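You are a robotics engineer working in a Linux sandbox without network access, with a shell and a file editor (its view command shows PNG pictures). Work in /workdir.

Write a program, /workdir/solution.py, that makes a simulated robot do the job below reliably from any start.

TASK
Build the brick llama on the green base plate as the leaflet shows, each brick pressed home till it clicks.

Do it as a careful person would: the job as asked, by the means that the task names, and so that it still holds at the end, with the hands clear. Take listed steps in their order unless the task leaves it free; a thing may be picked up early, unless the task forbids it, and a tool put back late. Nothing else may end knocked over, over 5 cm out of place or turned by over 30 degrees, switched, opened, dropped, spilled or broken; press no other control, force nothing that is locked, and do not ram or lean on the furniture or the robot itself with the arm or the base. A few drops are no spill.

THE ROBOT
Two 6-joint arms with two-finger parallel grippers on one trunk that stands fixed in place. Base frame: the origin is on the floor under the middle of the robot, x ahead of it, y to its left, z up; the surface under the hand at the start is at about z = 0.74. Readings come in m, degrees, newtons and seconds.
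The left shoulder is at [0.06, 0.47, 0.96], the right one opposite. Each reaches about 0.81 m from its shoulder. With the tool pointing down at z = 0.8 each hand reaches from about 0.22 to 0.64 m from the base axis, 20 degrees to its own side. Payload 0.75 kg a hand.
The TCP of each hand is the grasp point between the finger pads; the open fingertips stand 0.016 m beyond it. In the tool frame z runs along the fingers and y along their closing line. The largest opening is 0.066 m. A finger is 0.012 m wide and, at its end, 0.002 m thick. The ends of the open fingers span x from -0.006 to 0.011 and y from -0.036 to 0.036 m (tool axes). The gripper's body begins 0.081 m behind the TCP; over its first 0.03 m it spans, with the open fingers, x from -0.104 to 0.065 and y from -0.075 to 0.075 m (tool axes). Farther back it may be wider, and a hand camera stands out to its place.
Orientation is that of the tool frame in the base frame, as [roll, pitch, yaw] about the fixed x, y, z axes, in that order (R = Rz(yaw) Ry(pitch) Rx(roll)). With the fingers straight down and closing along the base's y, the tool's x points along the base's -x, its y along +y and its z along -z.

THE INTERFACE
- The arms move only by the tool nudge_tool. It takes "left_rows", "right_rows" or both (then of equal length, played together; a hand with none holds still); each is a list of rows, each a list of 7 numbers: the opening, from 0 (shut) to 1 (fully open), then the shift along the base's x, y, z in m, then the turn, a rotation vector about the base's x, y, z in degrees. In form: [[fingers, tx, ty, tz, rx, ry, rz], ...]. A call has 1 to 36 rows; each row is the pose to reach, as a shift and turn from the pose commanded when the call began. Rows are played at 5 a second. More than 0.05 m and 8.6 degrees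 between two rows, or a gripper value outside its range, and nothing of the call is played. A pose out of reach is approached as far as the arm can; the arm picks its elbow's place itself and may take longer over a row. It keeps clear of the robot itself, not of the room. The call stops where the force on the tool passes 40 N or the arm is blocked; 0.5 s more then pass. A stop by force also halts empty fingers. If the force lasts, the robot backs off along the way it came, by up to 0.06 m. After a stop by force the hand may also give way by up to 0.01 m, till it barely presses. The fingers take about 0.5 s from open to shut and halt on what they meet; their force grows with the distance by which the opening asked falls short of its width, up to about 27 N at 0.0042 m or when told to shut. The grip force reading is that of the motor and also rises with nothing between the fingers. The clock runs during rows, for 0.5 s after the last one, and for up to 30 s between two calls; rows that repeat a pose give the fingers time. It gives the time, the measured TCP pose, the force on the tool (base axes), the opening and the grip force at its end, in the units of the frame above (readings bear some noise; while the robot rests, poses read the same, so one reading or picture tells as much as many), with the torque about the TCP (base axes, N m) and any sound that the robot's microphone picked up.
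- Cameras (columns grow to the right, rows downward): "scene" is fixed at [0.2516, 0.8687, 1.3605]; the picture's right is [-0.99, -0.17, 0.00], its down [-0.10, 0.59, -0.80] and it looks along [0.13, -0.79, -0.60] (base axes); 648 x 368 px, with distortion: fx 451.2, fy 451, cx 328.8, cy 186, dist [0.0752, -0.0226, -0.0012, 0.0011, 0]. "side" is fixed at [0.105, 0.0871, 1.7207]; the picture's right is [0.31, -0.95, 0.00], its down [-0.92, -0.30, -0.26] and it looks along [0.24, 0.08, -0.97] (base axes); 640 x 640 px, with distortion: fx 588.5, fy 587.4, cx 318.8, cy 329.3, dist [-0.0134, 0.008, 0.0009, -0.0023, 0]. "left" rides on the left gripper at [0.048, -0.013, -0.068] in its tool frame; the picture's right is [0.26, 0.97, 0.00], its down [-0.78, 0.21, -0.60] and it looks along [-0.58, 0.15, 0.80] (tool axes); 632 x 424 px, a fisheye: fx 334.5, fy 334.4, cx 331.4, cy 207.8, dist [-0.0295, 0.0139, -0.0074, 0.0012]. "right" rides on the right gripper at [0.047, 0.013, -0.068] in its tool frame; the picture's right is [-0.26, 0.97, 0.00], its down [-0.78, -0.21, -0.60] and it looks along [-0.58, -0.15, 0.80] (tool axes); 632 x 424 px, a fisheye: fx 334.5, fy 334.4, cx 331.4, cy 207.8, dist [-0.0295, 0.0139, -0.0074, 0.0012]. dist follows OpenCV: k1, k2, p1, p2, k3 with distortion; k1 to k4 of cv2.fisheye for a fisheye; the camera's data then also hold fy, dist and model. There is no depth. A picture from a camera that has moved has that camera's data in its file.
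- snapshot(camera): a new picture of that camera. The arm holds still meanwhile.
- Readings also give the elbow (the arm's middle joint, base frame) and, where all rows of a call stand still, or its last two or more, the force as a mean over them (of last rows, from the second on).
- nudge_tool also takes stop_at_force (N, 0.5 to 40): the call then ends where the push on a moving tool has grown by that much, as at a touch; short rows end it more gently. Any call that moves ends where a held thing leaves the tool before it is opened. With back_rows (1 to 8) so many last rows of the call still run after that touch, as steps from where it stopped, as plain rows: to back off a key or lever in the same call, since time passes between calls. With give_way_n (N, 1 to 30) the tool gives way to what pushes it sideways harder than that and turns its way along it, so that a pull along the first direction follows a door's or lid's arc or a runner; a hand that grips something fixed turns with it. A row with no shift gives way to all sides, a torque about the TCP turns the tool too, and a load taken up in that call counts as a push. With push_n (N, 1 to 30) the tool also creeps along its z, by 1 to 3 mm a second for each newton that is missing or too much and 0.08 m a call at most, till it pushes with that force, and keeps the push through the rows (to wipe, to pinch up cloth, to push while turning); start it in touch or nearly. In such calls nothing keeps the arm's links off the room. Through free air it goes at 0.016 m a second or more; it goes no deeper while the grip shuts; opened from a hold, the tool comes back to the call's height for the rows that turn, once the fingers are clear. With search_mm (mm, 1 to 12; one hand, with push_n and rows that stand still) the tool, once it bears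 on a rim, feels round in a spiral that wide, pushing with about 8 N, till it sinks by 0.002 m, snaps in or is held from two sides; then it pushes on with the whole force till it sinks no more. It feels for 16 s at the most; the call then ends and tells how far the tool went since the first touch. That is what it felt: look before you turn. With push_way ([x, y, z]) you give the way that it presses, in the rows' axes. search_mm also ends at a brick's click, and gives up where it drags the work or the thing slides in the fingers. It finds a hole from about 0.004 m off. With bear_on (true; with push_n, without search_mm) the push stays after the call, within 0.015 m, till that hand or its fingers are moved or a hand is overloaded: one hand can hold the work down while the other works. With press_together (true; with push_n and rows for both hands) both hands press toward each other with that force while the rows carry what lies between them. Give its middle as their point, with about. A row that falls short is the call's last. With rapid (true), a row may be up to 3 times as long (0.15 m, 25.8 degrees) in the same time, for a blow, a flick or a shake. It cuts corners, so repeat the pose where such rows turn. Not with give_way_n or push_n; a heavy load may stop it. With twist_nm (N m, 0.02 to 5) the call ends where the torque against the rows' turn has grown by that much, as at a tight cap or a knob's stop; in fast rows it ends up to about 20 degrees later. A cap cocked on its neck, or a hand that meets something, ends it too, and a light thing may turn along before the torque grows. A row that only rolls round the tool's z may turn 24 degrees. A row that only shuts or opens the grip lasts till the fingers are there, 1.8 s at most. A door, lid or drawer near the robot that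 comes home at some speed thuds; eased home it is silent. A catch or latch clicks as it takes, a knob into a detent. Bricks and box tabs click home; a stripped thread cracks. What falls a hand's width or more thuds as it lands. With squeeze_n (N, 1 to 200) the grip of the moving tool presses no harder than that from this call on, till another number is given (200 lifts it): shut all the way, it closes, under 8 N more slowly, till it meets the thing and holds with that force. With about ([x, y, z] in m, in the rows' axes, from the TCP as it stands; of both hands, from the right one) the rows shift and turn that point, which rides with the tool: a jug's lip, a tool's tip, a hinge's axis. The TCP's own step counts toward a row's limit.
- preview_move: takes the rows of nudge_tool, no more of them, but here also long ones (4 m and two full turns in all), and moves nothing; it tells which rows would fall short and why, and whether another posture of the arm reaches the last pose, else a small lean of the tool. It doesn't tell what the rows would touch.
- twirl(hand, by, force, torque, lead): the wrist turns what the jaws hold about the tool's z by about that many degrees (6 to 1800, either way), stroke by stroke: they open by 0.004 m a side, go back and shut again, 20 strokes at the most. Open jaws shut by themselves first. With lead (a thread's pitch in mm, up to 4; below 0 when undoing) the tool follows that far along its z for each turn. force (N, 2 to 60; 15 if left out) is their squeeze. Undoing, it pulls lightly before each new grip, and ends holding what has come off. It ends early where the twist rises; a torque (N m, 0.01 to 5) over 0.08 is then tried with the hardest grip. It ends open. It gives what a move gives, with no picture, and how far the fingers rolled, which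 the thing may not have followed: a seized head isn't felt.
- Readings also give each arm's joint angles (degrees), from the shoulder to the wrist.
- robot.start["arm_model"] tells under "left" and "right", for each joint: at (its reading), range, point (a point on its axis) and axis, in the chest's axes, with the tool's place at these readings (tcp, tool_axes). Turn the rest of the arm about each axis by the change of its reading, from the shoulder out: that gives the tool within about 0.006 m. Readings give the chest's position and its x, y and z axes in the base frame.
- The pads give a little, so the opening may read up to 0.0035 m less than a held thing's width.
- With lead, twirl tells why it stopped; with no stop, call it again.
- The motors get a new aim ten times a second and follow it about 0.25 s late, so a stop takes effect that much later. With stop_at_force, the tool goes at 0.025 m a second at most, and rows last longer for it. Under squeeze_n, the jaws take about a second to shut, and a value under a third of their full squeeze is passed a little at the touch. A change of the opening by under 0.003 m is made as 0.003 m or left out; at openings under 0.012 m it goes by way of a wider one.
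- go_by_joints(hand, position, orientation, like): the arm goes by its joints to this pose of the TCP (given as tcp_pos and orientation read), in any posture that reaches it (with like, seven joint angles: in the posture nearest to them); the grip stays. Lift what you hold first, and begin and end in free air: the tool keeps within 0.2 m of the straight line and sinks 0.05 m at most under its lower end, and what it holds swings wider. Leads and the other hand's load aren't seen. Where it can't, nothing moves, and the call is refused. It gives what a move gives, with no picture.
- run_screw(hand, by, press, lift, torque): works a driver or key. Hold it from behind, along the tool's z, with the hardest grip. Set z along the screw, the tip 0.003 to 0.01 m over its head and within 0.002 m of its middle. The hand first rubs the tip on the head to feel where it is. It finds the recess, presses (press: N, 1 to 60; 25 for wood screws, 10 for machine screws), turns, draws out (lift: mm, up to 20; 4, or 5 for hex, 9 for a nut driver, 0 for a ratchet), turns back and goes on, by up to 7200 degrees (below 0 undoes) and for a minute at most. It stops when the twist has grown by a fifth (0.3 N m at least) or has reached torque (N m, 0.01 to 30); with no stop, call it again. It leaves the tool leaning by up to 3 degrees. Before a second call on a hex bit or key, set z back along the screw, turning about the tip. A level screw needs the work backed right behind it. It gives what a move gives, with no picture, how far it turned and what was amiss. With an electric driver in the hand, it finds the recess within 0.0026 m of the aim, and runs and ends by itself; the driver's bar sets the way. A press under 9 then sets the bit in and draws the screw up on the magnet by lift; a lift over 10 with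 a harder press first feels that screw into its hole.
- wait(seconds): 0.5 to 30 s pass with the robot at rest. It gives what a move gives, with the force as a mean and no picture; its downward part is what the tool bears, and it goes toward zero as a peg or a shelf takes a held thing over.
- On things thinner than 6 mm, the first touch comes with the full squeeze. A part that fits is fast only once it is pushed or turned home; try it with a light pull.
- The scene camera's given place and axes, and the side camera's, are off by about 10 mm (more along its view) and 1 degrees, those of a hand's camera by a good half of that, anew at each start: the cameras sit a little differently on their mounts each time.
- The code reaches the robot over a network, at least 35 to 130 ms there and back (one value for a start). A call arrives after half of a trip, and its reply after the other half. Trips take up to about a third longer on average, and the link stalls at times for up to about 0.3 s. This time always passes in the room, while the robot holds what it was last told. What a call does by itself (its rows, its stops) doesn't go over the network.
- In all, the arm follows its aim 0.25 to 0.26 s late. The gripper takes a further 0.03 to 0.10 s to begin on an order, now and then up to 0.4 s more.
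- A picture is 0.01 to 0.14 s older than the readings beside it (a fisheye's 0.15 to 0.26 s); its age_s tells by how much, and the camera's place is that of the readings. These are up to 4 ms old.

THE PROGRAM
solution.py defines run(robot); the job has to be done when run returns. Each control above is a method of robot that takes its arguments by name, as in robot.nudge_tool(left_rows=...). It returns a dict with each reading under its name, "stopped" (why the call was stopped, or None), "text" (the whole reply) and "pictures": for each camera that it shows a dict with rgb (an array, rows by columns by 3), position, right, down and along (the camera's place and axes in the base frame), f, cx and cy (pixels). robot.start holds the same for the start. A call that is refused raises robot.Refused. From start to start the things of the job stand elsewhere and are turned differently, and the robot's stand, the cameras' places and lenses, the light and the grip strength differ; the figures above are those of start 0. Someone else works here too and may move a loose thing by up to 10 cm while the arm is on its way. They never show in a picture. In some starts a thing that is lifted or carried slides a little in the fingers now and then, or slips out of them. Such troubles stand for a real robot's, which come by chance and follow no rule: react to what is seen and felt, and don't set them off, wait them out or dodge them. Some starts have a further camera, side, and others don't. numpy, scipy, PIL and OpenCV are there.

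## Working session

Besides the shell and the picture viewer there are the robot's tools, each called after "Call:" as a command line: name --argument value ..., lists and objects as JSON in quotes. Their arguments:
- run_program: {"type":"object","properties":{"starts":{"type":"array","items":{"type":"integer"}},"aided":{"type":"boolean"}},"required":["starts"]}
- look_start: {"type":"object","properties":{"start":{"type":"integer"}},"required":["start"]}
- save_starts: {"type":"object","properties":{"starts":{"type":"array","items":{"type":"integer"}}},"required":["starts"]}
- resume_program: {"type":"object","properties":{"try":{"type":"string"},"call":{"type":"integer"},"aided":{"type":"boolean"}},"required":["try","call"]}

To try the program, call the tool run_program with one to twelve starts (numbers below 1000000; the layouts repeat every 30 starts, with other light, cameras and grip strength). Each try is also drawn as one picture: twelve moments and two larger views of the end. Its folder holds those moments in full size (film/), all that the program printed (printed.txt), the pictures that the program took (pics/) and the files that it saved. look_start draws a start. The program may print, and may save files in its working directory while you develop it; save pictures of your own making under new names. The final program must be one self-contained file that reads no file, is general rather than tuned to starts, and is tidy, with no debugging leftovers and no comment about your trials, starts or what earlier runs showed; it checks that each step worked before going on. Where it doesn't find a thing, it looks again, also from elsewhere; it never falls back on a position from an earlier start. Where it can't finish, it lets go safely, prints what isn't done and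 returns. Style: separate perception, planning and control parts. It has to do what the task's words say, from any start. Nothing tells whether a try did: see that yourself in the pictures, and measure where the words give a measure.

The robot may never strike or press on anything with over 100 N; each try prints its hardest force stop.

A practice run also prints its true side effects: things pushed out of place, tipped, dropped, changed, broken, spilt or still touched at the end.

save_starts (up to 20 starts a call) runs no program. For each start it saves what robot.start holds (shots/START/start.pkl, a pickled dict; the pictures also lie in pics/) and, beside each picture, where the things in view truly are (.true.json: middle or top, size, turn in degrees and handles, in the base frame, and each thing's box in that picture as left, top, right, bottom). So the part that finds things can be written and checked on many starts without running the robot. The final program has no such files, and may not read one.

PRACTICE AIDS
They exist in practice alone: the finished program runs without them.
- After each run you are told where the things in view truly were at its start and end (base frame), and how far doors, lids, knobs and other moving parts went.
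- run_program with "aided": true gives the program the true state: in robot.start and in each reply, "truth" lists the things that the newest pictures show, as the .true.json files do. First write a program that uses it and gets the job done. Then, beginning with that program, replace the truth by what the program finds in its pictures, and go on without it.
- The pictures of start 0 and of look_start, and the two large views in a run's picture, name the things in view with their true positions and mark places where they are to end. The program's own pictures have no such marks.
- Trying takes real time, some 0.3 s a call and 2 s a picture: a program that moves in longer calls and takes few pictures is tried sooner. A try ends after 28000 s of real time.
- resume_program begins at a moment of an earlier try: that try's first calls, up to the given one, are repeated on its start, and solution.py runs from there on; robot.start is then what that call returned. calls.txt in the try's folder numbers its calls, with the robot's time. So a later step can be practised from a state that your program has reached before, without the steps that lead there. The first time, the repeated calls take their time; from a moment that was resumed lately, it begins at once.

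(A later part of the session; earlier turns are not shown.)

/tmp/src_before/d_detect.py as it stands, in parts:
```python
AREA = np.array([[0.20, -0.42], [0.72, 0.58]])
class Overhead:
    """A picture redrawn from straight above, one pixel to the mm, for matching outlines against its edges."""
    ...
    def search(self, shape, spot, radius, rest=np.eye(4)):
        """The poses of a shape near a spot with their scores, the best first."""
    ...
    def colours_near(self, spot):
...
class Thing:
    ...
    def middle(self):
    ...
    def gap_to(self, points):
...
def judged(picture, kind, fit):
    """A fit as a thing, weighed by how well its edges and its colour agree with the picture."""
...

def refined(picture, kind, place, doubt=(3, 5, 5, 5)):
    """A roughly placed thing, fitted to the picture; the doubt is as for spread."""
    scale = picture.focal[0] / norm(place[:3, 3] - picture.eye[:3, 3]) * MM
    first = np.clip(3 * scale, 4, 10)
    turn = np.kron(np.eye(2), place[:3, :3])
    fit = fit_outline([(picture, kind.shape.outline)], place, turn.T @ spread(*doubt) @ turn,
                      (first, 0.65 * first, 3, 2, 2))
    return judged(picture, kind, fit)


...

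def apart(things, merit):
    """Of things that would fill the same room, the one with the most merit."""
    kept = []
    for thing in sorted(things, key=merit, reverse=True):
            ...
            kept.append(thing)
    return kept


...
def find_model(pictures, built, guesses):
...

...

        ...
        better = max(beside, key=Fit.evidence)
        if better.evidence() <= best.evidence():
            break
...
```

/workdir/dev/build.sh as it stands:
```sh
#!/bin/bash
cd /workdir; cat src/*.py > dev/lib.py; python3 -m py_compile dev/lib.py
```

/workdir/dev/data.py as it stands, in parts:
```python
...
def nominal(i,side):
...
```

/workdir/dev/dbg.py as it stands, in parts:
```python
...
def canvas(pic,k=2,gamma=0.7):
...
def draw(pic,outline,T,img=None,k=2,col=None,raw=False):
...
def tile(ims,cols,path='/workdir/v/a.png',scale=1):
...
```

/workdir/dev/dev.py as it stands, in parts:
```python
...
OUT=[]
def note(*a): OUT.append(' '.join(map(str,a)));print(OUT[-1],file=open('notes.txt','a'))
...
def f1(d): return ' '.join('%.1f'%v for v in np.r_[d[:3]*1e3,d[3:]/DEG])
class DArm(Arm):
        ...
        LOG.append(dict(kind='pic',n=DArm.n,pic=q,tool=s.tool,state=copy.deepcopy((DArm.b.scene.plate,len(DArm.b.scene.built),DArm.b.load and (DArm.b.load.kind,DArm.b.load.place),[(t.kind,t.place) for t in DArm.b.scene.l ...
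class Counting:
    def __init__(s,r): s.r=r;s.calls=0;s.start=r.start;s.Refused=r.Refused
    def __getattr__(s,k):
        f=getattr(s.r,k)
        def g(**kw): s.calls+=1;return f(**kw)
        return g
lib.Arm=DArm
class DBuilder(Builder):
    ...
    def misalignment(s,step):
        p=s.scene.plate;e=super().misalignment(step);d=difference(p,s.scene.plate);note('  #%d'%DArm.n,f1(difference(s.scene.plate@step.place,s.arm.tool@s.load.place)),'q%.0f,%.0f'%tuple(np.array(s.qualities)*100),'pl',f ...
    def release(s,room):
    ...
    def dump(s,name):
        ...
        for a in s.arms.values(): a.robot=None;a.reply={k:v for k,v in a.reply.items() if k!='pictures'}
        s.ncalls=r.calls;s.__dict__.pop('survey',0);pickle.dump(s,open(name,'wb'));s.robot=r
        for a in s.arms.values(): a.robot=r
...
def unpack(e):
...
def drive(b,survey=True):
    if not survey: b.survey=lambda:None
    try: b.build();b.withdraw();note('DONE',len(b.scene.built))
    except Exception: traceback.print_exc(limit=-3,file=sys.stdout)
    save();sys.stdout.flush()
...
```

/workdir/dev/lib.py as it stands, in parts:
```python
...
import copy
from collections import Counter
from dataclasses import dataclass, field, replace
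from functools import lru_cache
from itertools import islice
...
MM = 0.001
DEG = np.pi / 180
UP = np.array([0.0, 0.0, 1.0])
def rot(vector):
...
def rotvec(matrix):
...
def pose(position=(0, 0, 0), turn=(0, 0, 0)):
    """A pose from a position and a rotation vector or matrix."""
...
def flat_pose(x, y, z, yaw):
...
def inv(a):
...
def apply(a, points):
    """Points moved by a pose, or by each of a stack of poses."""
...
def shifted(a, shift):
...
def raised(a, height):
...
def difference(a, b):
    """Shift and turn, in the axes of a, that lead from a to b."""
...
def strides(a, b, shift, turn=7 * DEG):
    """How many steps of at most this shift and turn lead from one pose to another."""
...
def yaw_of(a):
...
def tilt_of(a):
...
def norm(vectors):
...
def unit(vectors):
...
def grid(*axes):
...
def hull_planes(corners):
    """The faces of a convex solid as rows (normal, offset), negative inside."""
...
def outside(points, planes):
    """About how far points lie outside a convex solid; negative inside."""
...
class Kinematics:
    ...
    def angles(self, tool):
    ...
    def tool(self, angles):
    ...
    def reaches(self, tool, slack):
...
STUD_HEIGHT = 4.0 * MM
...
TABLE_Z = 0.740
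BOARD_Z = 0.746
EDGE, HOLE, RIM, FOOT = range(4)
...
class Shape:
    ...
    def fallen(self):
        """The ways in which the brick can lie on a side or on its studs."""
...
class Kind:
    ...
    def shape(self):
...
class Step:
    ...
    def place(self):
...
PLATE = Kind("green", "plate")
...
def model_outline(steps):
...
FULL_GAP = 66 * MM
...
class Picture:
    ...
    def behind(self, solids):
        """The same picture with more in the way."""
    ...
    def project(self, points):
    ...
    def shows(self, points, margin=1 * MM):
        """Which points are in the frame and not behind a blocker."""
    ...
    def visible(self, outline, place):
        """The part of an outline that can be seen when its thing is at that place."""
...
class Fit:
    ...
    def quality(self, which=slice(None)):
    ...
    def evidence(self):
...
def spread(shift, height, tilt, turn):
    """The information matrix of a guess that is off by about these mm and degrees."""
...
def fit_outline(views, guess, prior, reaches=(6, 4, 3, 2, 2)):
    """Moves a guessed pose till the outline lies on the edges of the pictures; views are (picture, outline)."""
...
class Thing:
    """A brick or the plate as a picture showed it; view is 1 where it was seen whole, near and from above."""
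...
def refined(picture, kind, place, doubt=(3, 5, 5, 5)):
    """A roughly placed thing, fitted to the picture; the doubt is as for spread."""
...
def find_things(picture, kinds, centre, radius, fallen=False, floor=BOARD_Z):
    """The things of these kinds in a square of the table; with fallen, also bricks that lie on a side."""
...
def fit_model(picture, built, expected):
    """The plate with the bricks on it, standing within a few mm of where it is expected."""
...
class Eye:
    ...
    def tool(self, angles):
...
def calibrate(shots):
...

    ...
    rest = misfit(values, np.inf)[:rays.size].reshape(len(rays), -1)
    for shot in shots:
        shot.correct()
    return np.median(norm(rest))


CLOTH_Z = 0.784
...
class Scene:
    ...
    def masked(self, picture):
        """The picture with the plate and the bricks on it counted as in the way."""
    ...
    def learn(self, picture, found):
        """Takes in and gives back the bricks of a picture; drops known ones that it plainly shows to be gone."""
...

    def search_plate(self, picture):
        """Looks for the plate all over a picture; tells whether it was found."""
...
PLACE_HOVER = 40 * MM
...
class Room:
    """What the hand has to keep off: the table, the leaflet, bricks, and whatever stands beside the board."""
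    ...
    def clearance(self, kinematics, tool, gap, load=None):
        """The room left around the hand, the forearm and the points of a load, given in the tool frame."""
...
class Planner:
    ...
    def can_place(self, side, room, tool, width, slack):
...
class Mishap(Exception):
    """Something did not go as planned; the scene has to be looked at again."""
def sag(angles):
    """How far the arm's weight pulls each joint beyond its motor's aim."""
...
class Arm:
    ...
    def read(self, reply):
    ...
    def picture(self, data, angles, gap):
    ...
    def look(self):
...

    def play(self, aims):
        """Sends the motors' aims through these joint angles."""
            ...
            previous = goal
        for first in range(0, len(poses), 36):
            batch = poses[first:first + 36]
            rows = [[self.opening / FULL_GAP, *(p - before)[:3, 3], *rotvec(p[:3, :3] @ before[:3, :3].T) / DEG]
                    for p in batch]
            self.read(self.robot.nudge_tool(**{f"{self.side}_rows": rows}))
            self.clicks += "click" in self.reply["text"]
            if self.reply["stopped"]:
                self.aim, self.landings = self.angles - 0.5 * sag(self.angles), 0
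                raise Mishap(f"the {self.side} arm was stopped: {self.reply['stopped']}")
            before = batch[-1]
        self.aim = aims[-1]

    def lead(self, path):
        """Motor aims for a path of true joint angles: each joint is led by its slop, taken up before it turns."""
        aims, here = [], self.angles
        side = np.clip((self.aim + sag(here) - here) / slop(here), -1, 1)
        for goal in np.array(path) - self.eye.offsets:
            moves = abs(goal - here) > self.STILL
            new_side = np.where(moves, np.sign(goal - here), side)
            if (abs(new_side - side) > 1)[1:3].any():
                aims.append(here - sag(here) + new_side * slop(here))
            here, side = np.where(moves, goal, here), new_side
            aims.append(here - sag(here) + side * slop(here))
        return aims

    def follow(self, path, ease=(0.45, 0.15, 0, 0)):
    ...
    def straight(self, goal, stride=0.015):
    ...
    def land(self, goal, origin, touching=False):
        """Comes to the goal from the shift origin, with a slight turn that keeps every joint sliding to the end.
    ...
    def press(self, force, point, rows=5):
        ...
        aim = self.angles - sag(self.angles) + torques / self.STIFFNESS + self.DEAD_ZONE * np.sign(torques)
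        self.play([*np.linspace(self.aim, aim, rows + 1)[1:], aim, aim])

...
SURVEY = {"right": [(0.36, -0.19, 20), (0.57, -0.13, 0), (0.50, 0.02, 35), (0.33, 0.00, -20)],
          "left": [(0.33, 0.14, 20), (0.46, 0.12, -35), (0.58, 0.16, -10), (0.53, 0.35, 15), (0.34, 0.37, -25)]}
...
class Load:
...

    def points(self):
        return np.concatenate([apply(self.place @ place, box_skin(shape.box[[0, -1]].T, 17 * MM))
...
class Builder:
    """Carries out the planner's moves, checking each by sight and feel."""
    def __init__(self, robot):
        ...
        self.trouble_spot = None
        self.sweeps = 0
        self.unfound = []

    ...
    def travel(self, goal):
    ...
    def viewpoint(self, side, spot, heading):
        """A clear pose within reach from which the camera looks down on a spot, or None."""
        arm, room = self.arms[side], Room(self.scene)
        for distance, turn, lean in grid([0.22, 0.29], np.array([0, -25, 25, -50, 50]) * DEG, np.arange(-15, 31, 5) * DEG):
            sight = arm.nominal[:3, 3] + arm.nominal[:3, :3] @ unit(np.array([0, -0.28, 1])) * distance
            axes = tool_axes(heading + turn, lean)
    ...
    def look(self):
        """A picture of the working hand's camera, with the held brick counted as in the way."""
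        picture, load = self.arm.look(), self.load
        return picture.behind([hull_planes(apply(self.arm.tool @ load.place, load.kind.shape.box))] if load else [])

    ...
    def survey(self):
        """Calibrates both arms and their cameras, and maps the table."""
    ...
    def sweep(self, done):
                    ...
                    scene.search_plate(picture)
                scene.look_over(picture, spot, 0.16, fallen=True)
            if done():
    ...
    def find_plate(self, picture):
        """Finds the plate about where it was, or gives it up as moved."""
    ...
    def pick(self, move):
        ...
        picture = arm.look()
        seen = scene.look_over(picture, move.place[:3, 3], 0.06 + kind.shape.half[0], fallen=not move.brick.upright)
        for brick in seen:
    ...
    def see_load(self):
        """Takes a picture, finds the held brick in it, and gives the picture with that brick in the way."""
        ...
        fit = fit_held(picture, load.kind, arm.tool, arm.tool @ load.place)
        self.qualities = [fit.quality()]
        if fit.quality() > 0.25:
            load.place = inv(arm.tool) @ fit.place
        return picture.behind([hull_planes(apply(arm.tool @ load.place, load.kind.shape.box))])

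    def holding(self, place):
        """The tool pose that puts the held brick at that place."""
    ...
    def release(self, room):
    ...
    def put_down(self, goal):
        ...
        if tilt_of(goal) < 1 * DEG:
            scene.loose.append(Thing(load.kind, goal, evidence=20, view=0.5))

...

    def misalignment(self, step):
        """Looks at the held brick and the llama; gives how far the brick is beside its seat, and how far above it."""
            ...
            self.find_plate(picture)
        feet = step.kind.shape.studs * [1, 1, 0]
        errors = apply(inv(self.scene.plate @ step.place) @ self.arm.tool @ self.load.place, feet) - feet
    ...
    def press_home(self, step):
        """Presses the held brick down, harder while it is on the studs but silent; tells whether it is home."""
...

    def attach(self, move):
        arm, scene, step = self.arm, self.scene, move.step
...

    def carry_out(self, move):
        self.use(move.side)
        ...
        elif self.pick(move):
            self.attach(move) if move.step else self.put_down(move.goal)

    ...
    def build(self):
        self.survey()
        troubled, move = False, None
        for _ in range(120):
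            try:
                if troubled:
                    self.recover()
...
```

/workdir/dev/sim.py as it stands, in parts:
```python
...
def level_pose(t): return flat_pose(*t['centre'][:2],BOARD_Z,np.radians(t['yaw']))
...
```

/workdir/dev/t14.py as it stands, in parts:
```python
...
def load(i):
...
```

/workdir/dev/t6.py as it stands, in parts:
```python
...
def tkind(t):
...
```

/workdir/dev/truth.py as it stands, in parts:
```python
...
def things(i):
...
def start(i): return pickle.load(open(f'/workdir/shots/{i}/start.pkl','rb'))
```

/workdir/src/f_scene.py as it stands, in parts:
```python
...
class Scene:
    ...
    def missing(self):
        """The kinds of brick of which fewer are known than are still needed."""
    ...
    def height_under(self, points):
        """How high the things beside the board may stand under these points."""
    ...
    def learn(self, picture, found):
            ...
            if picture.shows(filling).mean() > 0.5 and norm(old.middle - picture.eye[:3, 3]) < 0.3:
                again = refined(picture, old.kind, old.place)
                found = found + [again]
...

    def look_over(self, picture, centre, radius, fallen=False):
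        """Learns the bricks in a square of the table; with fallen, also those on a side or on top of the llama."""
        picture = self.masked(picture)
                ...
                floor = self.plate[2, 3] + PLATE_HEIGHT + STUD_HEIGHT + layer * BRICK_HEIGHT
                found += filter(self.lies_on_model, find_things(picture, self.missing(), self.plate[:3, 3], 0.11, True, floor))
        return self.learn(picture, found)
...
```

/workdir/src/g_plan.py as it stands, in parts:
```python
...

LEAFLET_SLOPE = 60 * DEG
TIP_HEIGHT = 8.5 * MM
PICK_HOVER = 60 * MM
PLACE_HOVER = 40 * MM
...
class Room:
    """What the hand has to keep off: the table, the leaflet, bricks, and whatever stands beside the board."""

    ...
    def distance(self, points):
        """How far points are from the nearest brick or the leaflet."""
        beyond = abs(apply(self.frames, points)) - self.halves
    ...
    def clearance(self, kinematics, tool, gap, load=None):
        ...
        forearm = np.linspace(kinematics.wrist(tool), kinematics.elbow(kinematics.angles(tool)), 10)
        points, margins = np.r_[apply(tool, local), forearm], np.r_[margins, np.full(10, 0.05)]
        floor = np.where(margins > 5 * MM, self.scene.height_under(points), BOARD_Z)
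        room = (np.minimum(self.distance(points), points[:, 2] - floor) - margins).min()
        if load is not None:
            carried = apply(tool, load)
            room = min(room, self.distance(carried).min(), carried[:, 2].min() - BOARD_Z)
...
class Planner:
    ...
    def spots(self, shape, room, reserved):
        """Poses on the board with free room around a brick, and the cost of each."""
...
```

```bash
cd /workdir/dev; cat > t33.py <<'E'
from dev import *
np.set_printoptions(precision=0,suppress=True,linewidth=200)
for f in sys.argv[1:]:
    b=pickle.load(open('/workdir/runs/'+f,'rb'));print(f,'board',b.scene.board is not None and b.scene.leaflet_x)
    for t in b.scene.loose: print('  ',t.kind,t.middle*1e3,'tilt %.0f yaw %.0f q%.2f e%.0f v%.2f'%(tilt_of(t.place)/DEG,yaw_of(t.place)/DEG,t.quality,t.evidence,t.view),'out %.0f'%(outside(t.middle*[1,1,0],b.scene.board)*1e3))
E
python3 t33.py 027_start13/state_049.pkl 027_start13/state_062.pkl 027_start1/state_311.pkl 027_start1/state_426.pkl
```

```text
027_start13/state_049.pkl board 0.6600000000000005
   white 2x6 [527. 281. 756.] tilt 0 yaw 39 q0.78 e192 v0.61 out -19
   beige 2x3 [543.  80. 756.] tilt 1 yaw 85 q0.80 e105 v0.60 out -117
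   white 2x3 [ 458. -137.  756.] tilt 1 yaw 113 q0.77 e105 v0.54 out -59
   white 2x2 [ 398. -116.  756.] tilt 0 yaw -3 q0.80 e85 v0.61 out -80
   white 2x2 [ 282. -200.  755.] tilt 1 yaw 24 q0.69 e62 v0.77 out 10
   red 2x2 [479. 100. 755.] tilt 1 yaw 59 q0.71 e70 v0.67 out -181
   brown 2x2 [379. -62. 755.] tilt 0 yaw 33 q0.69 e65 v0.70 out -114
   pink 2x2 [365. 259. 756.] tilt 0 yaw 84 q0.74 e60 v0.53 out -41
   white 2x2 [505. -14. 755.] tilt 1 yaw 54 q0.72 e72 v0.62 out -155
   white slope [555. 199. 756.] tilt 1 yaw -39 q0.76 e65 v0.66 out -101
   white slope [334. 311. 754.] tilt 179 yaw 0 q0.73 e39 v0.73 out 11
   yellow round [ 563. -150.  756.] tilt 0 yaw 69 q0.72 e56 v0.71 out -46
   white 2x6 [242. 449. 758.] tilt 175 yaw 90 q0.45 e27 v0.60 out 149
   brown 2x2 [307. -69. 755.] tilt 0 yaw 36 q0.73 e50 v0.39 out -42
   white 2x6 [ 263. -259.  761.] tilt 177 yaw 90 q0.53 e37 v0.52 out 72
   white 2x6 [236.  58. 758.] tilt 178 yaw 91 q0.47 e30 v0.62 out 28
   white 2x6 [ 433. -248.  760.] tilt 178 yaw 1 q0.44 e26 v0.32 out 52
   white slope [195. 102. 761.] tilt 92 yaw 113 q0.38 e11 v0.54 out 69
   white slope [ 232. -210.  755.] tilt 135 yaw -83 q0.44 e12 v0.45 out 37
027_start13/state_062.pkl board 0.6600000000000005
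   white 2x6 [527. 281. 756.] tilt 0 yaw 39 q0.78 e192 v0.61 out -19
   white 2x3 [ 459. -138.  756.] tilt 1 yaw 113 q0.79 e110 v0.54 out -58
   white 2x2 [ 398. -117.  757.] tilt 0 yaw -3 q0.81 e87 v0.60 out -79
   pink 2x2 [363. 257. 757.] tilt 0 yaw 84 q0.75 e77 v0.83 out -43
   beige 2x3 [543.  80. 756.] tilt 1 yaw 85 q0.80 e105 v0.60 out -117
   brown 2x2 [308. -70. 755.] tilt 1 yaw 36 q0.73 e65 v0.62 out -43
   white 2x2 [ 282. -200.  755.] tilt 1 yaw 24 q0.69 e62 v0.77 out 10
   red 2x2 [479. 100. 755.] tilt 1 yaw 59 q0.71 e70 v0.67 out -181
   brown 2x2 [379. -62. 755.] tilt 0 yaw 33 q0.69 e65 v0.70 out -114
   white 2x2 [505. -14. 755.] tilt 1 yaw 54 q0.72 e72 v0.62 out -155
   white slope [555. 199. 756.] tilt 1 yaw -39 q0.76 e65 v0.66 out -101
   yellow round [ 563. -150.  756.] tilt 0 yaw 69 q0.72 e56 v0.71 out -46
   brown 1x2 [281. 316. 749.] tilt 90 yaw 148 q0.57 e32 v0.92 out 16
   white 2x6 [396. 316. 759.] tilt 178 yaw 0 q0.42 e22 v0.96 out 16
   white 2x6 [ 263. -259.  761.] tilt 177 yaw 90 q0.53 e37 v0.52 out 72
   white 2x6 [242. 449. 758.] tilt 175 yaw 90 q0.45 e27 v0.60 out 149
   white 2x6 [ 213. -111.  762.] tilt 179 yaw -1 q0.41 e17 v0.62 out 53
   white 2x6 [ 433. -248.  760.] tilt 178 yaw 1 q0.44 e26 v0.32 out 52
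   white slope [195. 102. 761.] tilt 92 yaw 113 q0.38 e11 v0.54 out 69
   white slope [ 232. -210.  755.] tilt 135 yaw -83 q0.44 e12 v0.45 out 37
027_start1/state_311.pkl board 0.7040000000000004
   white 2x3 [482. -82. 756.] tilt 1 yaw 52 q0.72 e95 v0.87 out -66
   beige 2x3 [357. 146. 755.] tilt 0 yaw 3 q0.73 e96 v0.68 out -53
   white 2x2 [566. 180. 756.] tilt 0 yaw 79 q0.74 e76 v0.74 out -134
   red 2x2 [425. 105. 754.] tilt 1 yaw 0 q0.72 e72 v0.68 out -120
   white slope [335.  65. 755.] tilt 0 yaw -54 q0.80 e66 v0.65 out -30
   pink 2x2 [619. 266. 756.] tilt 1 yaw 65 q0.70 e69 v0.60 out -81
   white slope [332. 315. 756.] tilt 0 yaw 31 q0.73 e59 v0.69 out -28
   yellow round [ 561. -118.  758.] tilt 2 yaw 86 q0.69 e49 v0.69 out -30
   brown 1x2 [307. 260. 754.] tilt 1 yaw -6 q0.65 e40 v0.61 out -3
   white 2x6 [246. 466. 756.] tilt 177 yaw 90 q0.43 e24 v0.62 out 118
   white 2x3 [242.  37. 759.] tilt 180 yaw 164 q0.47 e21 v0.61 out 63
   white 2x3 [254. 231. 770.] tilt 90 yaw 18 q0.46 e18 v0.64 out 50
   white 2x3 [226. -64. 759.] tilt 179 yaw 9 q0.62 e27 v0.38 out 81
   white 2x3 [204. 434. 756.] tilt 178 yaw 0 q0.37 e9 v0.60 out 100
   white slope [700. 255. 760.] tilt 178 yaw -177 q0.47 e22 v0.19 out -0
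   white slope [701. 222. 759.] tilt 178 yaw -178 q0.40 e14 v0.21 out 1
   white slope [702. 114. 760.] tilt 177 yaw -177 q0.48 e20 v0.14 out 2
   white 2x3 [417. 248. 754.] tilt 4 yaw 91 q0.42 e16 v0.10 out -101
   white 2x6 [410.   0. 756.] tilt 0 yaw 90 q1.00 e20 v0.50 out -104
027_start1/state_426.pkl board 0.7040000000000004
   white slope [336.  66. 755.] tilt 1 yaw -54 q0.73 e60 v0.99 out -31
   beige 2x3 [357. 146. 756.] tilt 1 yaw 3 q0.76 e94 v0.68 out -53
   white 2x3 [483. -82. 755.] tilt 1 yaw 52 q0.77 e71 v0.62 out -66
   white 2x2 [566. 180. 756.] tilt 1 yaw 79 q0.78 e83 v0.57 out -134
   red 2x2 [425. 103. 754.] tilt 0 yaw 0 q0.75 e78 v0.60 out -121
   pink 2x2 [619. 266. 756.] tilt 0 yaw 65 q0.71 e71 v0.60 out -81
   white slope [332. 315. 756.] tilt 0 yaw 31 q0.76 e60 v0.70 out -28
   yellow round [ 560. -118.  757.] tilt 1 yaw 86 q0.70 e53 v0.68 out -30
   brown 1x2 [307. 260. 754.] tilt 1 yaw 174 q0.66 e41 v0.61 out -3
   white 2x6 [288.  96. 759.] tilt 179 yaw 91 q0.60 e42 v0.54 out 16
   white 2x6 [294. 206. 764.] tilt 98 yaw -88 q0.50 e32 v0.60 out 10
   white 2x6 [246. 465. 755.] tilt 177 yaw 89 q0.44 e25 v0.61 out 118
   white 2x3 [202. -65. 761.] tilt 180 yaw 10 q0.65 e28 v0.31 out 105
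   white 2x3 [204. 433. 757.] tilt 178 yaw 0 q0.37 e9 v0.60 out 100
   white slope [700. 255. 760.] tilt 178 yaw -177 q0.47 e22 v0.19 out -0
   white 2x6 [ 502. -176.  759.] tilt 180 yaw 0 q0.40 e9 v0.33 out 28
   white 2x6 [241. 182. 761.] tilt 179 yaw 90 q0.39 e10 v0.29 out 63
   white slope [701. 222. 759.] tilt 178 yaw -178 q0.40 e14 v0.21 out 1
   white slope [702. 114. 760.] tilt 177 yaw -177 q0.48 e20 v0.14 out 2
   white 2x3 [417. 248. 754.] tilt 4 yaw 92 q0.44 e19 v0.14 out -101
   white 2x6 [380.   0. 756.] tilt 0 yaw -150 q1.00 e20 v0.50 out -74
```

```bash
cd /workdir/dev; cat dbg.py; cat > t34.py <<'E'
from dev import *
np.set_printoptions(precision=0,suppress=True,linewidth=200)
L=pickle.load(open('/workdir/runs/027_start13/log.pkl','rb'));P={e['n']:e for e in L if e['kind']=='pic'}
k=Kind('white','slope');ims=[]
for n in(9,10,11):
    p=unpack(P[n])
    t0=time.time();f=find_things(p,[k],np.array([.334,.311,0]),0.06);print(n,'%.1fs'%(time.time()-t0),[(t.middle*1e3,round(tilt_of(t.place)/DEG),round(t.quality,2),round(t.evidence)) for t in f])
    for tilt in(0,8,15):
        T=flat_pose(.335,.311,BOARD_Z-0.003,-np.pi/2)@pose(turn=(0,-tilt*DEG,0))
        t0=time.time();t=refined(p,k,T);print('   ',tilt,'%.2fs'%(time.time()-t0),t.middle*1e3,round(tilt_of(t.place)/DEG),round(t.quality,2),round(t.evidence))
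    img=canvas(p,3);draw(p,k.shape.outline,t.place,img,3,(0,0,255));c=(p.project(t.middle)*3).astype(int);img=cv2.copyMakeBorder(img,300,300,300,300,0);ims.append(img[c[1]:c[1]+600,c[0]:c[0]+600])
tile(ims,3,scale=1)
E
python3 t34.py
```

```text
import sys,pickle; sys.path.insert(0,'/workdir/dev')
from lib import *
np.set_printoptions(suppress=True,linewidth=200,precision=2)
def canvas(pic,k=2,gamma=0.7):
    return cv2.resize((255*(np.clip(pic.image[...,::-1],0,255)/255)**gamma).astype(np.uint8),None,fx=k,fy=k,interpolation=cv2.INTER_CUBIC)
def draw(pic,outline,T,img=None,k=2,col=None,raw=False):
    img=canvas(pic,k) if img is None else img
    s=outline if raw else pic.visible(outline,T)
    for u,K in zip(pic.project(apply(T,s.points)),s.kinds):
        if abs(u).max()<5000: cv2.circle(img,tuple(((u+0.5)*k*16-8).astype(int).tolist()),20,col or [(0,0,255),(0,255,255),(255,0,255),(255,255,0)][K],-1,cv2.LINE_AA,4)
    return img
def shade_blockers(pic,img,k=2):
    uv=grid(np.arange(0,pic.size[0],4.),np.arange(0,pic.size[1],4.));P=pic.eye[:3,3]+pic.rays(uv)*0.3
    for u in uv[~pic.shows(P)]: cv2.circle(img,(int(u[0]*k),int(u[1]*k)),1,(0,200,0),-1)
    return img
def tile(ims,cols,path='/workdir/v/a.png',scale=1):
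    ims=list(ims);h=max(i.shape[0] for i in ims);w=max(i.shape[1] for i in ims)
    ims=[cv2.copyMakeBorder(i,0,h-i.shape[0],0,w-i.shape[1],cv2.BORDER_CONSTANT) for i in ims]
    ims+=[ims[0]*0]*(-len(ims)%cols);o=np.vstack([np.hstack(ims[i:i+cols]) for i in range(0,len(ims),cols)])
    cv2.imwrite(path,o if scale==1 else cv2.resize(o,None,fx=scale,fy=scale,interpolation=cv2.INTER_AREA))
def tpose(t): return flat_pose(*t['centre'][:2],t['foot_top_z'][0],np.radians(t['yaw']))
def fmt(d): return ' '.join('%6.2f'%v for v in np.r_[d[:3]*1e3,d[3:]/DEG])
def extra(rep): return [l for l in rep['text'].split('\n') if l and not l.startswith(('clock','left_','right_','chest','left joints','right joints','stops so far'))]
9 0.1s [(array([334., 311., 755.]), 1, 0.51, 26)]
    0 0.01s [334. 311. 753.] 2 0.41 15
    8 0.01s [334. 310. 753.] 15 0.67 47
    15 0.01s [334. 313. 753.] 17 0.3 1
10 0.1s [(array([334., 310., 755.]), 3, 0.43, 18)]
    0 0.01s [334. 311. 753.] 6 0.42 17
    8 0.01s [334. 311. 753.] 9 0.5 28
    15 0.01s [334. 312. 754.] 21 0.38 12
11 0.0s [(array([334., 311., 757.]), 4, 0.44, 19)]
    0 0.01s [333. 311. 752.] 5 0.44 19
    8 0.01s [333. 312. 755.] 10 0.27 -3
    15 0.01s [333. 313. 755.] 17 0.28 -1
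```

View /workdir/v/a.png

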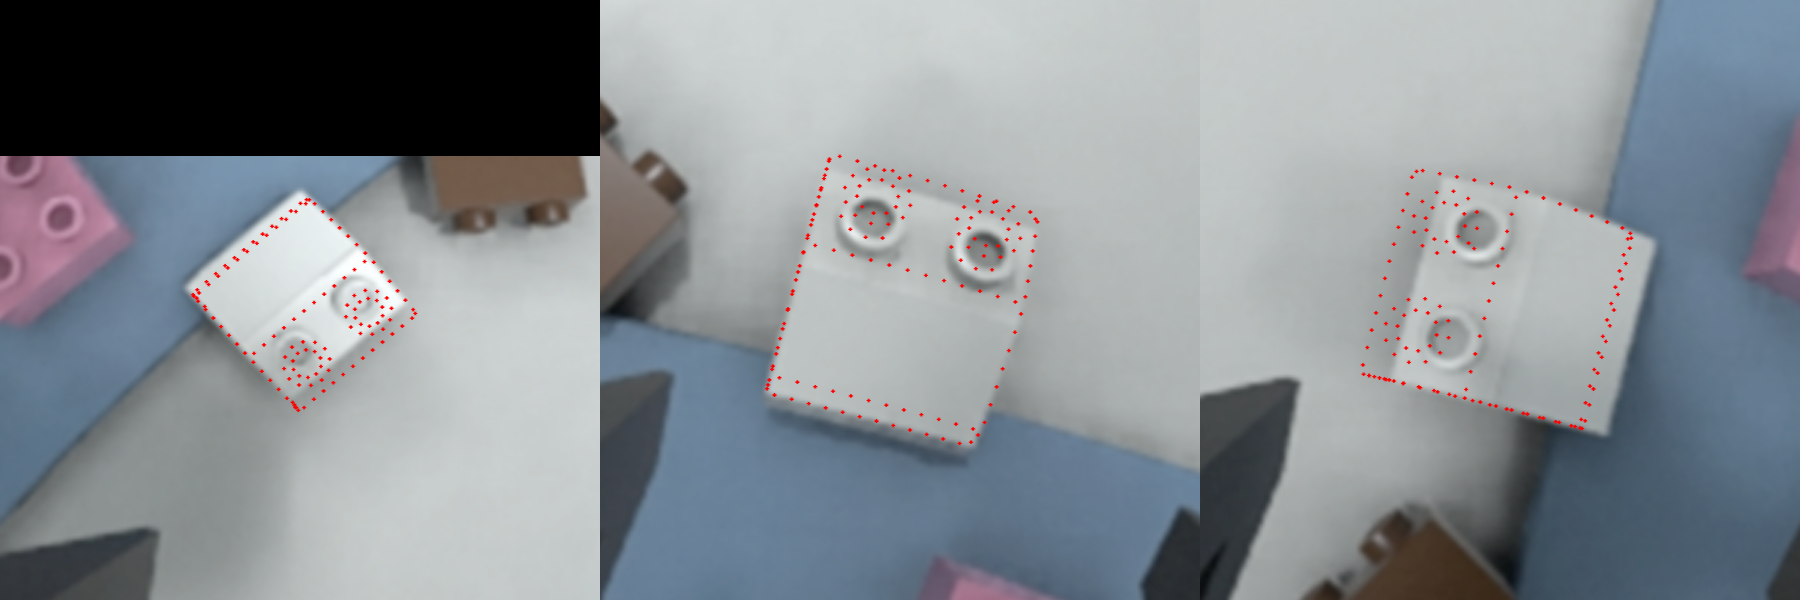

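```bash
cd /workdir
python3 - <<'E'
import re
def sub(path,a,b,cnt=1):
    s=open(path).read();assert s.count(a)>=1,(path,a);open(path,'w').write(s.replace(a,b,cnt))
D='src/d_detect.py'
s=open(D).read()
i=s.index('def refined(');j=s.index('def apart(')
s=s[:i]+'''def fitted(picture, kind, place):
    """A roughly placed thing, fitted to the picture."""
    first = np.clip(3 * MM * picture.focal[0] / norm(place[:3, 3] - picture.eye[:3, 3]), 4, 10)
    turn = np.kron(np.eye(2), place[:3, :3])
    fit = fit_outline([(picture, kind.shape.outline)], place, turn.T @ spread(3, 5, 5, 5) @ turn,
                      (first, 0.65 * first, 3, 2, 2))
    return judged(picture, kind, fit)


def refined(picture, thing):
    """A brick that fits only in part may stand tilted, as on the board's edge: the best fit of that sort."""
    if thing.kind == PLATE or not thing.upright or not 0.2 < thing.quality < 0.66:
        return thing
    top = pose(apply(thing.place, thing.kind.shape.studs.mean(0)))
    tilts = [pose(turn=13 * DEG * rot((0, 0, angle))[0]) for angle in np.arange(6) * np.pi / 3]
    best = max((fitted(picture, thing.kind, top @ tilt @ inv(top) @ thing.place) for tilt in tilts),
               key=lambda option: option.evidence)
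    best = fitted(picture, thing.kind, best.place)
    return best if best.evidence > thing.evidence + 5 else thing


def find_things(picture, kinds, centre, radius, fallen=(), floor=BOARD_Z):
    """The things of these kinds in a square of the table; the kinds under fallen may also lie on a side."""
    low, high = np.maximum(centre[:2] - radius, AREA[0]), np.minimum(centre[:2] + radius, AREA[1])
    if min(high - low) < 0.04:
        return []
    overhead = Overhead(picture, low, high, floor)
    upright = [(kind, np.eye(4)) for kind in kinds]
    lying = [(kind, rest) for kind in fallen for rest in kind.shape.fallen()]
    found = []
    for attitudes in (upright, lying):
        for spot in overhead.spots()[:40]:
            if any(t.quality > 0.55 and t.gap_to(np.r_[spot, t.middle[2]]) < 8 * MM for t in found):
                continue
            colours = overhead.colours_near(spot)
            guesses = [(*overhead.search(kind.shape, spot, norm(kind.shape.half) + 4 * MM, rest)[0], kind)
                       for kind, rest in attitudes if kind.colour in colours]
            guesses.sort(key=lambda guess: -guess[0])
            fits = [fitted(picture, kind, place) for score, place, kind in guesses[:5]
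                    if score > max(0.4 * guesses[0][0], 0)]
            fits.sort(key=lambda thing: -thing.evidence)
            found += [refined(picture, thing) for thing in fits[:2]]
    return apart([thing for thing in found if thing.evidence > 3], lambda thing: thing.evidence)


'''+s[j:]
open(D,'w').write(s)
sub(D,'''        if better.evidence() <= best.evidence():''','''        if better.evidence() < best.evidence() + 12:''')
F='src/f_scene.py'
sub(F,"again = refined(picture, old.kind, old.place)","again = refined(picture, fitted(picture, old.kind, old.place))")
sub(F,'''    def look_over(self, picture, centre, radius, fallen=False):
        """Learns the bricks in a square of the table; with fallen, also those on a side or on top of the llama."""''','''    def look_over(self, picture, centre, radius, fallen=()):
        """Learns the bricks in a square of the table; the kinds under fallen may lie on a side or on the llama."""''')
sub(F,"find_things(picture, self.missing(), self.plate[:3, 3], 0.11, True, floor))","find_things(picture, fallen, self.plate[:3, 3], 0.11, fallen, floor))")
G='src/g_plan.py'
sub(G,'LEAFLET_SLOPE = 60 * DEG\n','LEAFLET_SLOPE = 60 * DEG\nTRUNK_X = 0.165\n')
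sub(G,'''"""How far points are from the nearest brick or the leaflet."""''','''"""How far points are from the nearest brick or the leaflet."""''')
sub(G,'''        points, margins = np.r_[apply(tool, local), forearm], np.r_[margins, np.full(10, 0.05)]
        floor = np.where(margins > 5 * MM, self.scene.height_under(points), BOARD_Z)
        room = (np.minimum(self.distance(points), points[:, 2] - floor) - margins).min()
''','''        points, margins = np.r_[apply(tool, local), forearm], np.r_[margins, np.full(10, 0.05)]
        floor = np.where(margins > 5 * MM, self.scene.height_under(points), BOARD_Z)
        room = (np.minimum(self.distance(points), points[:, 2] - floor) - margins).min()
        room = min(room, points[:-10, 0].min() - TRUNK_X)
''')
sub(G,'''"""What the hand has to keep off: the table, the leaflet, bricks, and whatever stands beside the board."""''','''"""What the hand has to keep off: the trunk, the table, the leaflet, bricks and what stands beside the board."""''')
E
cd dev; ./build.sh; python3 t34.py | grep -v '^   '; sed -i 's/t=refined(p,k,T)/t=fitted(p,k,T)/' t34.py; python3 t34.py | grep -v '^   '
```

```text
9 0.3s [(array([334., 310., 753.]), 15, 0.69, 51)]
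9 0.3s [(array([334., 310., 753.]), 15, 0.69, 51)]
10 0.2s [(array([334., 310., 754.]), 15, 0.68, 53)]
11 0.1s [(array([334., 309., 759.]), 14, 0.5, 25)]Traceback (most recent call last):
  File "/workdir/dev/t34.py", line 10, in <module>
    t0=time.time();t=refined(p,k,T);print('   ',tilt,'%.2fs'%(time.time()-t0),t.middle*1e3,round(tilt_of(t.place)/DEG),round(t.quality,2),round(t.evidence))
                     ~~~~~~~^^^^^^^
TypeError: refined() takes 2 positional arguments but 3 were given
```

```bash
cd /workdir; python3 - <<'E'
def sub(path,a,b,cnt=1):
    s=open(path).read();assert s.count(a)>=1,(path,a);open(path,'w').write(s.replace(a,b,cnt))
D='src/d_detect.py'
sub(D,'''    top = pose(apply(thing.place, thing.kind.shape.studs.mean(0)))
    tilts = [pose(turn=13 * DEG * rot((0, 0, angle))[0]) for angle in np.arange(6) * np.pi / 3]
    best = max((fitted(picture, thing.kind, top @ tilt @ inv(top) @ thing.place) for tilt in tilts),
               key=lambda option: option.evidence)
    best = fitted(picture, thing.kind, best.place)
''','''    shape, options = thing.kind.shape, []
    top = shape.studs.mean(0)
    sight = apply(thing.place, top) - picture.eye[:3, 3]
    for tilt in [0 * UP] + [13 * DEG * rot((0, 0, angle))[0] for angle in np.arange(8) * np.pi / 4]:
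        place = pose(apply(thing.place, top), (0, 0, yaw_of(thing.place))) @ pose(turn=tilt) @ pose(-top)
        drop = TABLE_Z - apply(place, shape.corners)[:, 2].min()
        options.append(fitted(picture, thing.kind, shifted(place, sight * drop / sight[2])))
    best = fitted(picture, thing.kind, max(options, key=lambda option: option.evidence).place)
''')
E
cd dev; ./build.sh; python3 t34.py | grep -v '^   '
```

```text
9 0.4s [(array([334., 310., 753.]), 16, 0.71, 56)]
10 0.3s [(array([334., 310., 754.]), 15, 0.68, 53)]
11 0.1s [(array([333., 309., 754.]), 15, 0.5, 29)]
```

```bash
cd /workdir/dev; cat > t35.py <<'E'
from dev import *
L=pickle.load(open('/workdir/runs/027_start1/log.pkl','rb'));P={e['n']:e for e in L if e['kind']=='pic'}
e=P[38];p=unpack(e);plate,nb,load,_=P[39]['state'];plate=e['state'][0];step=LLAMA[nb];O=model_outline(LLAMA[:nb])
print('eye in tool',(inv(e['tool'])@p.eye)[:3,3]*1e3)
def at(tool):
    q=copy.copy(p);ch=tool@inv(e['tool']);q.eye=ch@p.eye;q.blockers=[b@inv(ch) for b in p.blockers];return q.behind([hull_planes(apply(tool@load[1],load[0].shape.box))])
for h in(40,9,4):
  for dx,dy in((0,0),(0,40),(0,-40),(-30,0),(-30,40),(-55,40),(0,8),(0,15)):
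    T=raised(plate@step.place,h*MM)@inv(load[1]);T=shifted(T,rot((0,0,yaw_of(T)))@[dx*MM,dy*MM,0])
    t0=time.time();s=at(T).visible(O,plate);print(h,dx,dy,len(s.points),(s.kinds==EDGE).sum(),(s.owners>0).sum(),'%.3f'%(time.time()-t0))
E
python3 t35.py; grep -A12 "2x6" ../runs/021_start0/printed.txt | head -30
```

```text
eye in tool [ 42.59  -8.37 -60.48]
40 0 0 23 23 0 0.003
40 0 40 195 66 92 0.003
40 0 -40 277 100 119 0.002
40 -30 0 22 22 0 0.002
40 -30 40 193 73 126 0.003
40 -55 40 189 62 86 0.002
40 0 8 0 0 0 0.002
40 0 15 0 0 0 0.003
9 0 0 40 18 0 0.002
9 0 40 283 68 133 0.003
9 0 -40 267 88 118 0.002
9 -30 0 40 19 0 0.002
9 -30 40 283 113 176 0.002
9 -55 40 275 83 153 0.002
9 0 8 0 0 0 0.002
9 0 15 13 13 13 0.002
4 0 0 47 17 0 0.002
4 0 40 294 67 140 0.003
4 0 -40 260 81 113 0.002
4 -30 0 43 18 0 0.002
4 -30 40 299 115 185 0.002
4 -55 40 281 83 161 0.002
4 0 8 0 0 0 0.002
4 0 15 52 35 27 0.002
c101 t257 r275 left white 2x6 step 4 lean 8 skew 0 [485. 271.] -> [525. 139.] head -10
  #27 0.1 -0.6 9.3 -0.2 0.0 -0.1 q68,72 pl 
  #28 0.0 -0.2 3.8 0.2 -0.4 -0.1 q65,71 pl 
    t283 ['heard: click']
    press 29 [-0.7  0.8 22.2] gap 0.0306
  #29 0.2 -0.3 0.4 0.5 -0.5 -0.0 q65,72 pl 
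c117 t288 r302 left red 2x2 step 5 lean 8 skew 0 [569. 222.] -> [525. 137.] head -10
c119 t292 r308 left red 2x2 step 5 lean 8 skew 0 [590. 271.] -> [525. 137.] head -10
c121 t297 r315 left red 2x2 step 5 lean 8 skew 0 [591. 278.] -> [525. 137.] head -10
  #34 -0.7 0.9 9.9 0.3 -0.1 -0.5 q59,75 pl 
  #35 -0.2 0.0 2.3 -0.2 0.2 0.2 q57,70 pl 
    press 18 [ 1.8 -2.1 16.3] gap 0.0306
  #36 -0.2 -0.1 -0.2 -0.2 0.3 0.3 q64,70 pl 
```

```bash
cd /workdir; cat > dev/ed.py <<'E'
def sub(path,a,b,cnt=1):
    path='/workdir/src/'+path
    s=open(path).read();assert s.count(a)>=1,(path,a);open(path,'w').write(s.replace(a,b,cnt))
def cut(path,a,z,b):
    path='/workdir/src/'+path
    s=open(path).read();i=s.index(a);j=s.index(z,i) if z else len(s);open(path,'w').write(s[:i]+b+s[j:])
A,B,C,D,E,F,G,H,I='a_geometry.py b_kit.py c_fit.py d_detect.py e_calibrate.py f_scene.py g_plan.py h_arm.py i_build.py'.split()
E
cd dev; python3 - <<'E'
from ed import *
sub(A,'from collections import Counter\n','from collections import Counter\nfrom contextlib import suppress\n')
cut(H,'        for first in range(0, len(poses), 36):','    def lead(','''        for first in range(0, len(poses), 36):
            batch = poses[first:first + 36]
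            self.send([[self.opening / FULL_GAP, *(p - before)[:3, 3], *rotvec(p[:3, :3] @ before[:3, :3].T) / DEG]
                       for p in batch], batch[-1])
            before = batch[-1]
        self.aim = aims[-1]

    def send(self, rows, goal):
        """Plays rows that end at the goal. If the arm stops or falls short, its aim is taken from its readings."""
        try:
            self.read(self.robot.nudge_tool(**{f"{self.side}_rows": rows}))
        except self.robot.Refused as refusal:
            trouble = str(refusal)
        else:
            self.clicks += "click" in self.reply["text"]
            trouble = self.reply["stopped"]
            if "out of reach" in self.reply["text"]:
                self.landings = 0
                if strides(goal, self.kinematics.tool(self.angles - sag(self.angles)), 15 * MM, 3 * DEG) > 1:
                    trouble = trouble or "the pose is out of reach"
        if trouble:
            self.aim, self.landings = self.angles - 0.5 * sag(self.angles), 0
            raise Mishap(f"the {self.side} arm did not get there: {trouble}")

''')
sub(H,'''        self.play([*np.linspace(self.aim, aim, rows + 1)[1:], aim, aim])''','''        with suppress(Mishap):
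            self.play([*np.linspace(self.aim, aim, rows + 1)[1:], aim, aim])''')
sub(H,'''    def play(self, aims):''','''    def foresee(self, tool):
        """A stand-in for a picture from that tool pose, which tells what would be in sight."""
        return self.picture(self.robot.start["pictures"][self.side], self.kinematics.angles(tool) - self.eye.offsets, self.gap)

    def play(self, aims):''')
sub(F,'''    def search_plate(self, picture):''','''    def track_plate(self, picture):
        """Follows the plate in a close picture; tells whether it is still there. A mere glimpse counts for little."""
        outline = model_outline(self.built)
        glimpse = len(picture.visible(outline, self.plate).points) < 100
        if glimpse:
            fit = fit_outline([(picture, outline)], self.plate, spread(0.7, 0.5, 0.2, 0.4), (3, 2, 2))
        else:
            fit = fit_model(picture, self.built, self.plate)
        if fit.quality() > 0.35:
            self.plate = fit.place
        return glimpse or fit.quality() > 0.35

    def search_plate(self, picture):''')
sub(I,'''    def points(self):''','''    def hides(self, picture, tool):
        """A picture from that tool pose with the brick counted as in the way."""
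        return picture.behind([hull_planes(apply(tool @ self.place, self.kind.shape.box))])

    def points(self):''')
sub(I,'''        picture, load = self.arm.look(), self.load
        return picture.behind([hull_planes(apply(self.arm.tool @ load.place, load.kind.shape.box))] if load else [])''','''        picture = self.arm.look()
        return self.load.hides(picture, self.arm.tool) if self.load else picture''')
sub(I,'''        return picture.behind([hull_planes(apply(arm.tool @ load.place, load.kind.shape.box))])

    def holding''','''        return load.hides(picture, arm.tool)

    def holding''')
sub(I,'''        self.qualities = [fit.quality()]\n''','')
sub(I,'''        arm, room = self.arms[side], Room(self.scene)
        for distance''','''        arm, room = self.arms[side], Room(self.scene)
        past_load = 0.55 * np.sign(arm.nominal[1, 3]) * bool(self.load)
        for distance''')
sub(I,"unit(np.array([0, -0.28, 1]))","unit(np.array([past_load, -0.28, 1]))")
sub(I,'''        for shot in shots:
            scene.learn(scene.masked(shot.picture), [thing for thing in shot.things if thing.kind != PLATE])
''','''        for shot in shots:
            picture = scene.masked(shot.picture)
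            scene.learn(picture, [refined(picture, fitted(picture, t.kind, t.place)) for t in shot.things if t.kind != PLATE])
        self.surveyed = True
''')
sub(I,"scene.look_over(picture, spot, 0.16, fallen=True)","scene.look_over(picture, spot, 0.16, scene.missing())")
sub(I,"0.06 + kind.shape.half[0], fallen=not move.brick.upright)","0.06 + kind.shape.half[0], [] if move.brick.upright else [kind])")
sub(I,"Thing(load.kind, goal, evidence=20, view=0.5)","Thing(load.kind, goal, evidence=60, view=0.6)")
cut(I,'    def misalignment(self, step):','        feet = step','''    def view_seat(self, seat):
        """Holds the brick over its seat, but so far aside that the camera sees the llama, and finds the llama."""
        arm, load, scene = self.arm, self.load, self.scene
        room, outline = Room(scene), model_outline(scene.built)
        hover = self.holding(raised(seat, PLACE_HOVER))

        def sight(tool):
            seen = load.hides(arm.foresee(tool), tool).visible(outline, scene.plate)
            return (seen.kinds == EDGE).sum() + 0.2 * len(seen.points) - norm((tool - hover)[:3, 3]) / MM

        shifts = grid([0, -0.025, -0.05], [0, -0.035, 0.035], [0]) @ rot((0, 0, yaw_of(hover))).T
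        tools = [tool for tool in (shifted(hover, shift) for shift in shifts) if arm.kinematics.reaches(tool, 2 * MM)
                 and room.clearance(arm.kinematics, tool, load.width, load.points()) > 10 * MM]
        self.travel(max(tools, key=sight, default=hover))
        self.find_plate(self.see_load())

    def misalignment(self, step):
        """Looks at the held brick and the llama; gives how far the brick is beside its seat, and how far above it."""
        picture = self.see_load()
        if not self.scene.track_plate(picture):
            self.find_plate(picture)
''')
cut(I,'    def attach(self, move):','    def carry_out(','''    def seated(self, step, height):
        """The tool pose that holds the brick that high over its seat."""
        tool = self.holding(raised(self.scene.plate @ step.place, height))
        if not self.planner.can_place(self.arm.side, Room(self.scene), raised(tool, -height), self.load.width, 2 * MM):
            raise Mishap(f"the {step.kind} cannot be brought to its seat as it is held")
        return tool

    def attach(self, step):
        """Sets the held brick on its studs, again and again till it sits true, and presses it home."""
        arm, scene = self.arm, self.scene
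        beside = [other for other in scene.built if other.layer == step.layer and abs(other.middle - step.middle) < 2.6]
        away = sum(np.sign(step.middle - other.middle) for other in beside) * 1.5 * MM * scene.plate[:3, 0]
        self.trouble_spot = (scene.plate @ step.place)[:3, 3]
        bias = np.zeros(3)
        for attempt in range(15):
            if attempt % 5 == 0:
                self.view_seat(scene.plate @ step.place)
                arm.straight(shifted(self.seated(step, 30 * MM), 2 * away))
                arm.land(shifted(self.seated(step, 9 * MM), 1.5 * away), 9 * MM * UP + away)
                self.misalignment(step)
            goal = self.seated(step, 2.5 * MM)
            arm.land(shifted(goal, -bias), 9 * MM * UP + away, touching=True)
            bias += 0.4 * (arm.tool - goal)[:3, 3] * [1, 1, 0]
            aside, height = self.misalignment(step)
            if height > STUD_HEIGHT + 0.7 * MM:
                bias += 0.5 * MM * UP
            if (aside < 1 * MM or height < 2.5 * MM) and self.press_home(step):
                self.release(Room(scene))
                return scene.built.append(step)
            if attempt % 5 == 4:
                arm.straight(raised(arm.tool, PLACE_HOVER))
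        raise Mishap(f"the {step.kind} does not click")

''')
sub(I,"self.attach(move) if","self.attach(move.step) if")
sub(I,'''        self.sweeps = 0\n''','''        self.surveyed = False\n        self.sweeps = 0\n''')
sub(I,'''        self.survey()
        troubled, move = False, None''','''        troubled, move = False, None''')
sub(I,'''                troubled, move = False, None
                if not''','''                troubled, move = False, None
                if not self.surveyed:
                    self.survey()
                if not''')
E
python3 - <<'E'
s=open('/workdir/dev/dev.py').read()
s=s.replace("""'q%.0f,%.0f'%tuple(np.array(s.qualities)*100),""","""'q%.0f'%(QS['held']*100),""")
s=s.replace("class Counting:","""QS={}
_fh=lib.fit_held
def fh(*a):
    f=_fh(*a);QS['held']=f.quality();d=difference(a[3],f.place)
    if f.quality()<0.4 or norm(d[:3])>2*MM or norm(d[3:])>3*DEG: note('    held #%d q%.2f moved'%(DArm.n,f.quality()),f1(d))
    return f
lib.fit_held=fh
class Abort(Exception): pass
LIMIT=dict(real=1500,mishaps=6)
class Counting:""")
s=s.replace("""        def g(**kw): s.calls+=1;return f(**kw)""","""        def g(**kw):
            if time.time()-T0>LIMIT['real'] or sum(l.startswith('Mishap') for l in OUT)>=LIMIT['mishaps']: raise Abort()
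            s.calls+=1;return f(**kw)""")
s=s.replace("    if not survey: b.survey=lambda:None\n","")
s=s.replace("    except Exception: traceback","    except Abort: note('The run was aborted',len(b.scene.built))\n    except Exception: traceback")
s=s.replace("s.__dict__.pop('survey',0);","")
open('/workdir/dev/dev.py','w').write(s)
E
./build.sh; cat > cover.py <<'E'
from sim import *
import lib
class R:
    def __init__(s,i): s.start=start(i)
low=[]
for i in range(30):
    b=Builder(R(i));b.scene.heights[:]=BOARD_Z+0.04;pics=[]
    for side in SURVEY:
        for x,y,h in SURVEY[side]:
            T=b.viewpoint(side,np.array([x,y,BOARD_Z]),h*DEG)
            if T is not None: pics.append(b.arms[side].foresee(T))
    for t in things(i):
        k=tkind(t)
        if k:
            T=level_pose(t);v=[]
            for p in pics:
                s=p.eye[:3,3]-T[:3,3];inside=(abs(T[:2,3]-p.eye[:2,3]-[0.07,0])<0.2).all()
                v.append(inside*p.shows(apply(T,k.shape.filling)).mean()**2*min(0.15/norm(s),1)*min(unit(s)[2]/0.75,1))
            low.append((max(v),i,str(k),t['centre'][:2],len(pics)))
for l in sorted(low)[:14]: print(l)
P=np.array([l[3] for l in low]);print(P.min(0),P.max(0))
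E
python3 cover.py
```

```text
(np.float64(0.0), 16, 'red 2x2', [0.338, 0.257], 9)
(np.float64(0.0010077399686472368), 12, 'white 2x2', [0.349, 0.272], 9)
(np.float64(0.0016420678472472295), 15, 'white 2x2', [0.343, 0.253], 9)
(np.float64(0.05146530624406951), 0, 'pink 2x2', [0.331, 0.294], 9)
(np.float64(0.05398905210637041), 22, 'pink 2x2', [0.358, 0.252], 9)
(np.float64(0.06652299982256529), 14, 'white 2x6', [0.355, 0.258], 9)
(np.float64(0.07997285772292763), 0, 'white slope', [0.341, 0.238], 9)
(np.float64(0.09294792971925768), 13, 'white 2x2', [0.283, -0.199], 9)
(np.float64(0.13248769373859628), 6, 'white 2x2', [0.287, -0.244], 9)
(np.float64(0.16015996363603224), 13, 'pink 2x2', [0.369, 0.258], 9)
(np.float64(0.1636439891866484), 1, 'pink 2x2', [0.612, 0.268], 9)
(np.float64(0.17656920231063775), 28, 'white 2x6', [0.334, 0.306], 9)
(np.float64(0.18390236201962942), 19, 'pink 2x2', [0.564, 0.45], 9)
(np.float64(0.1915519922236272), 12, 'white slope', [0.281, 0.088], 9)
[ 0.27 -0.24] [0.65 0.47]
```

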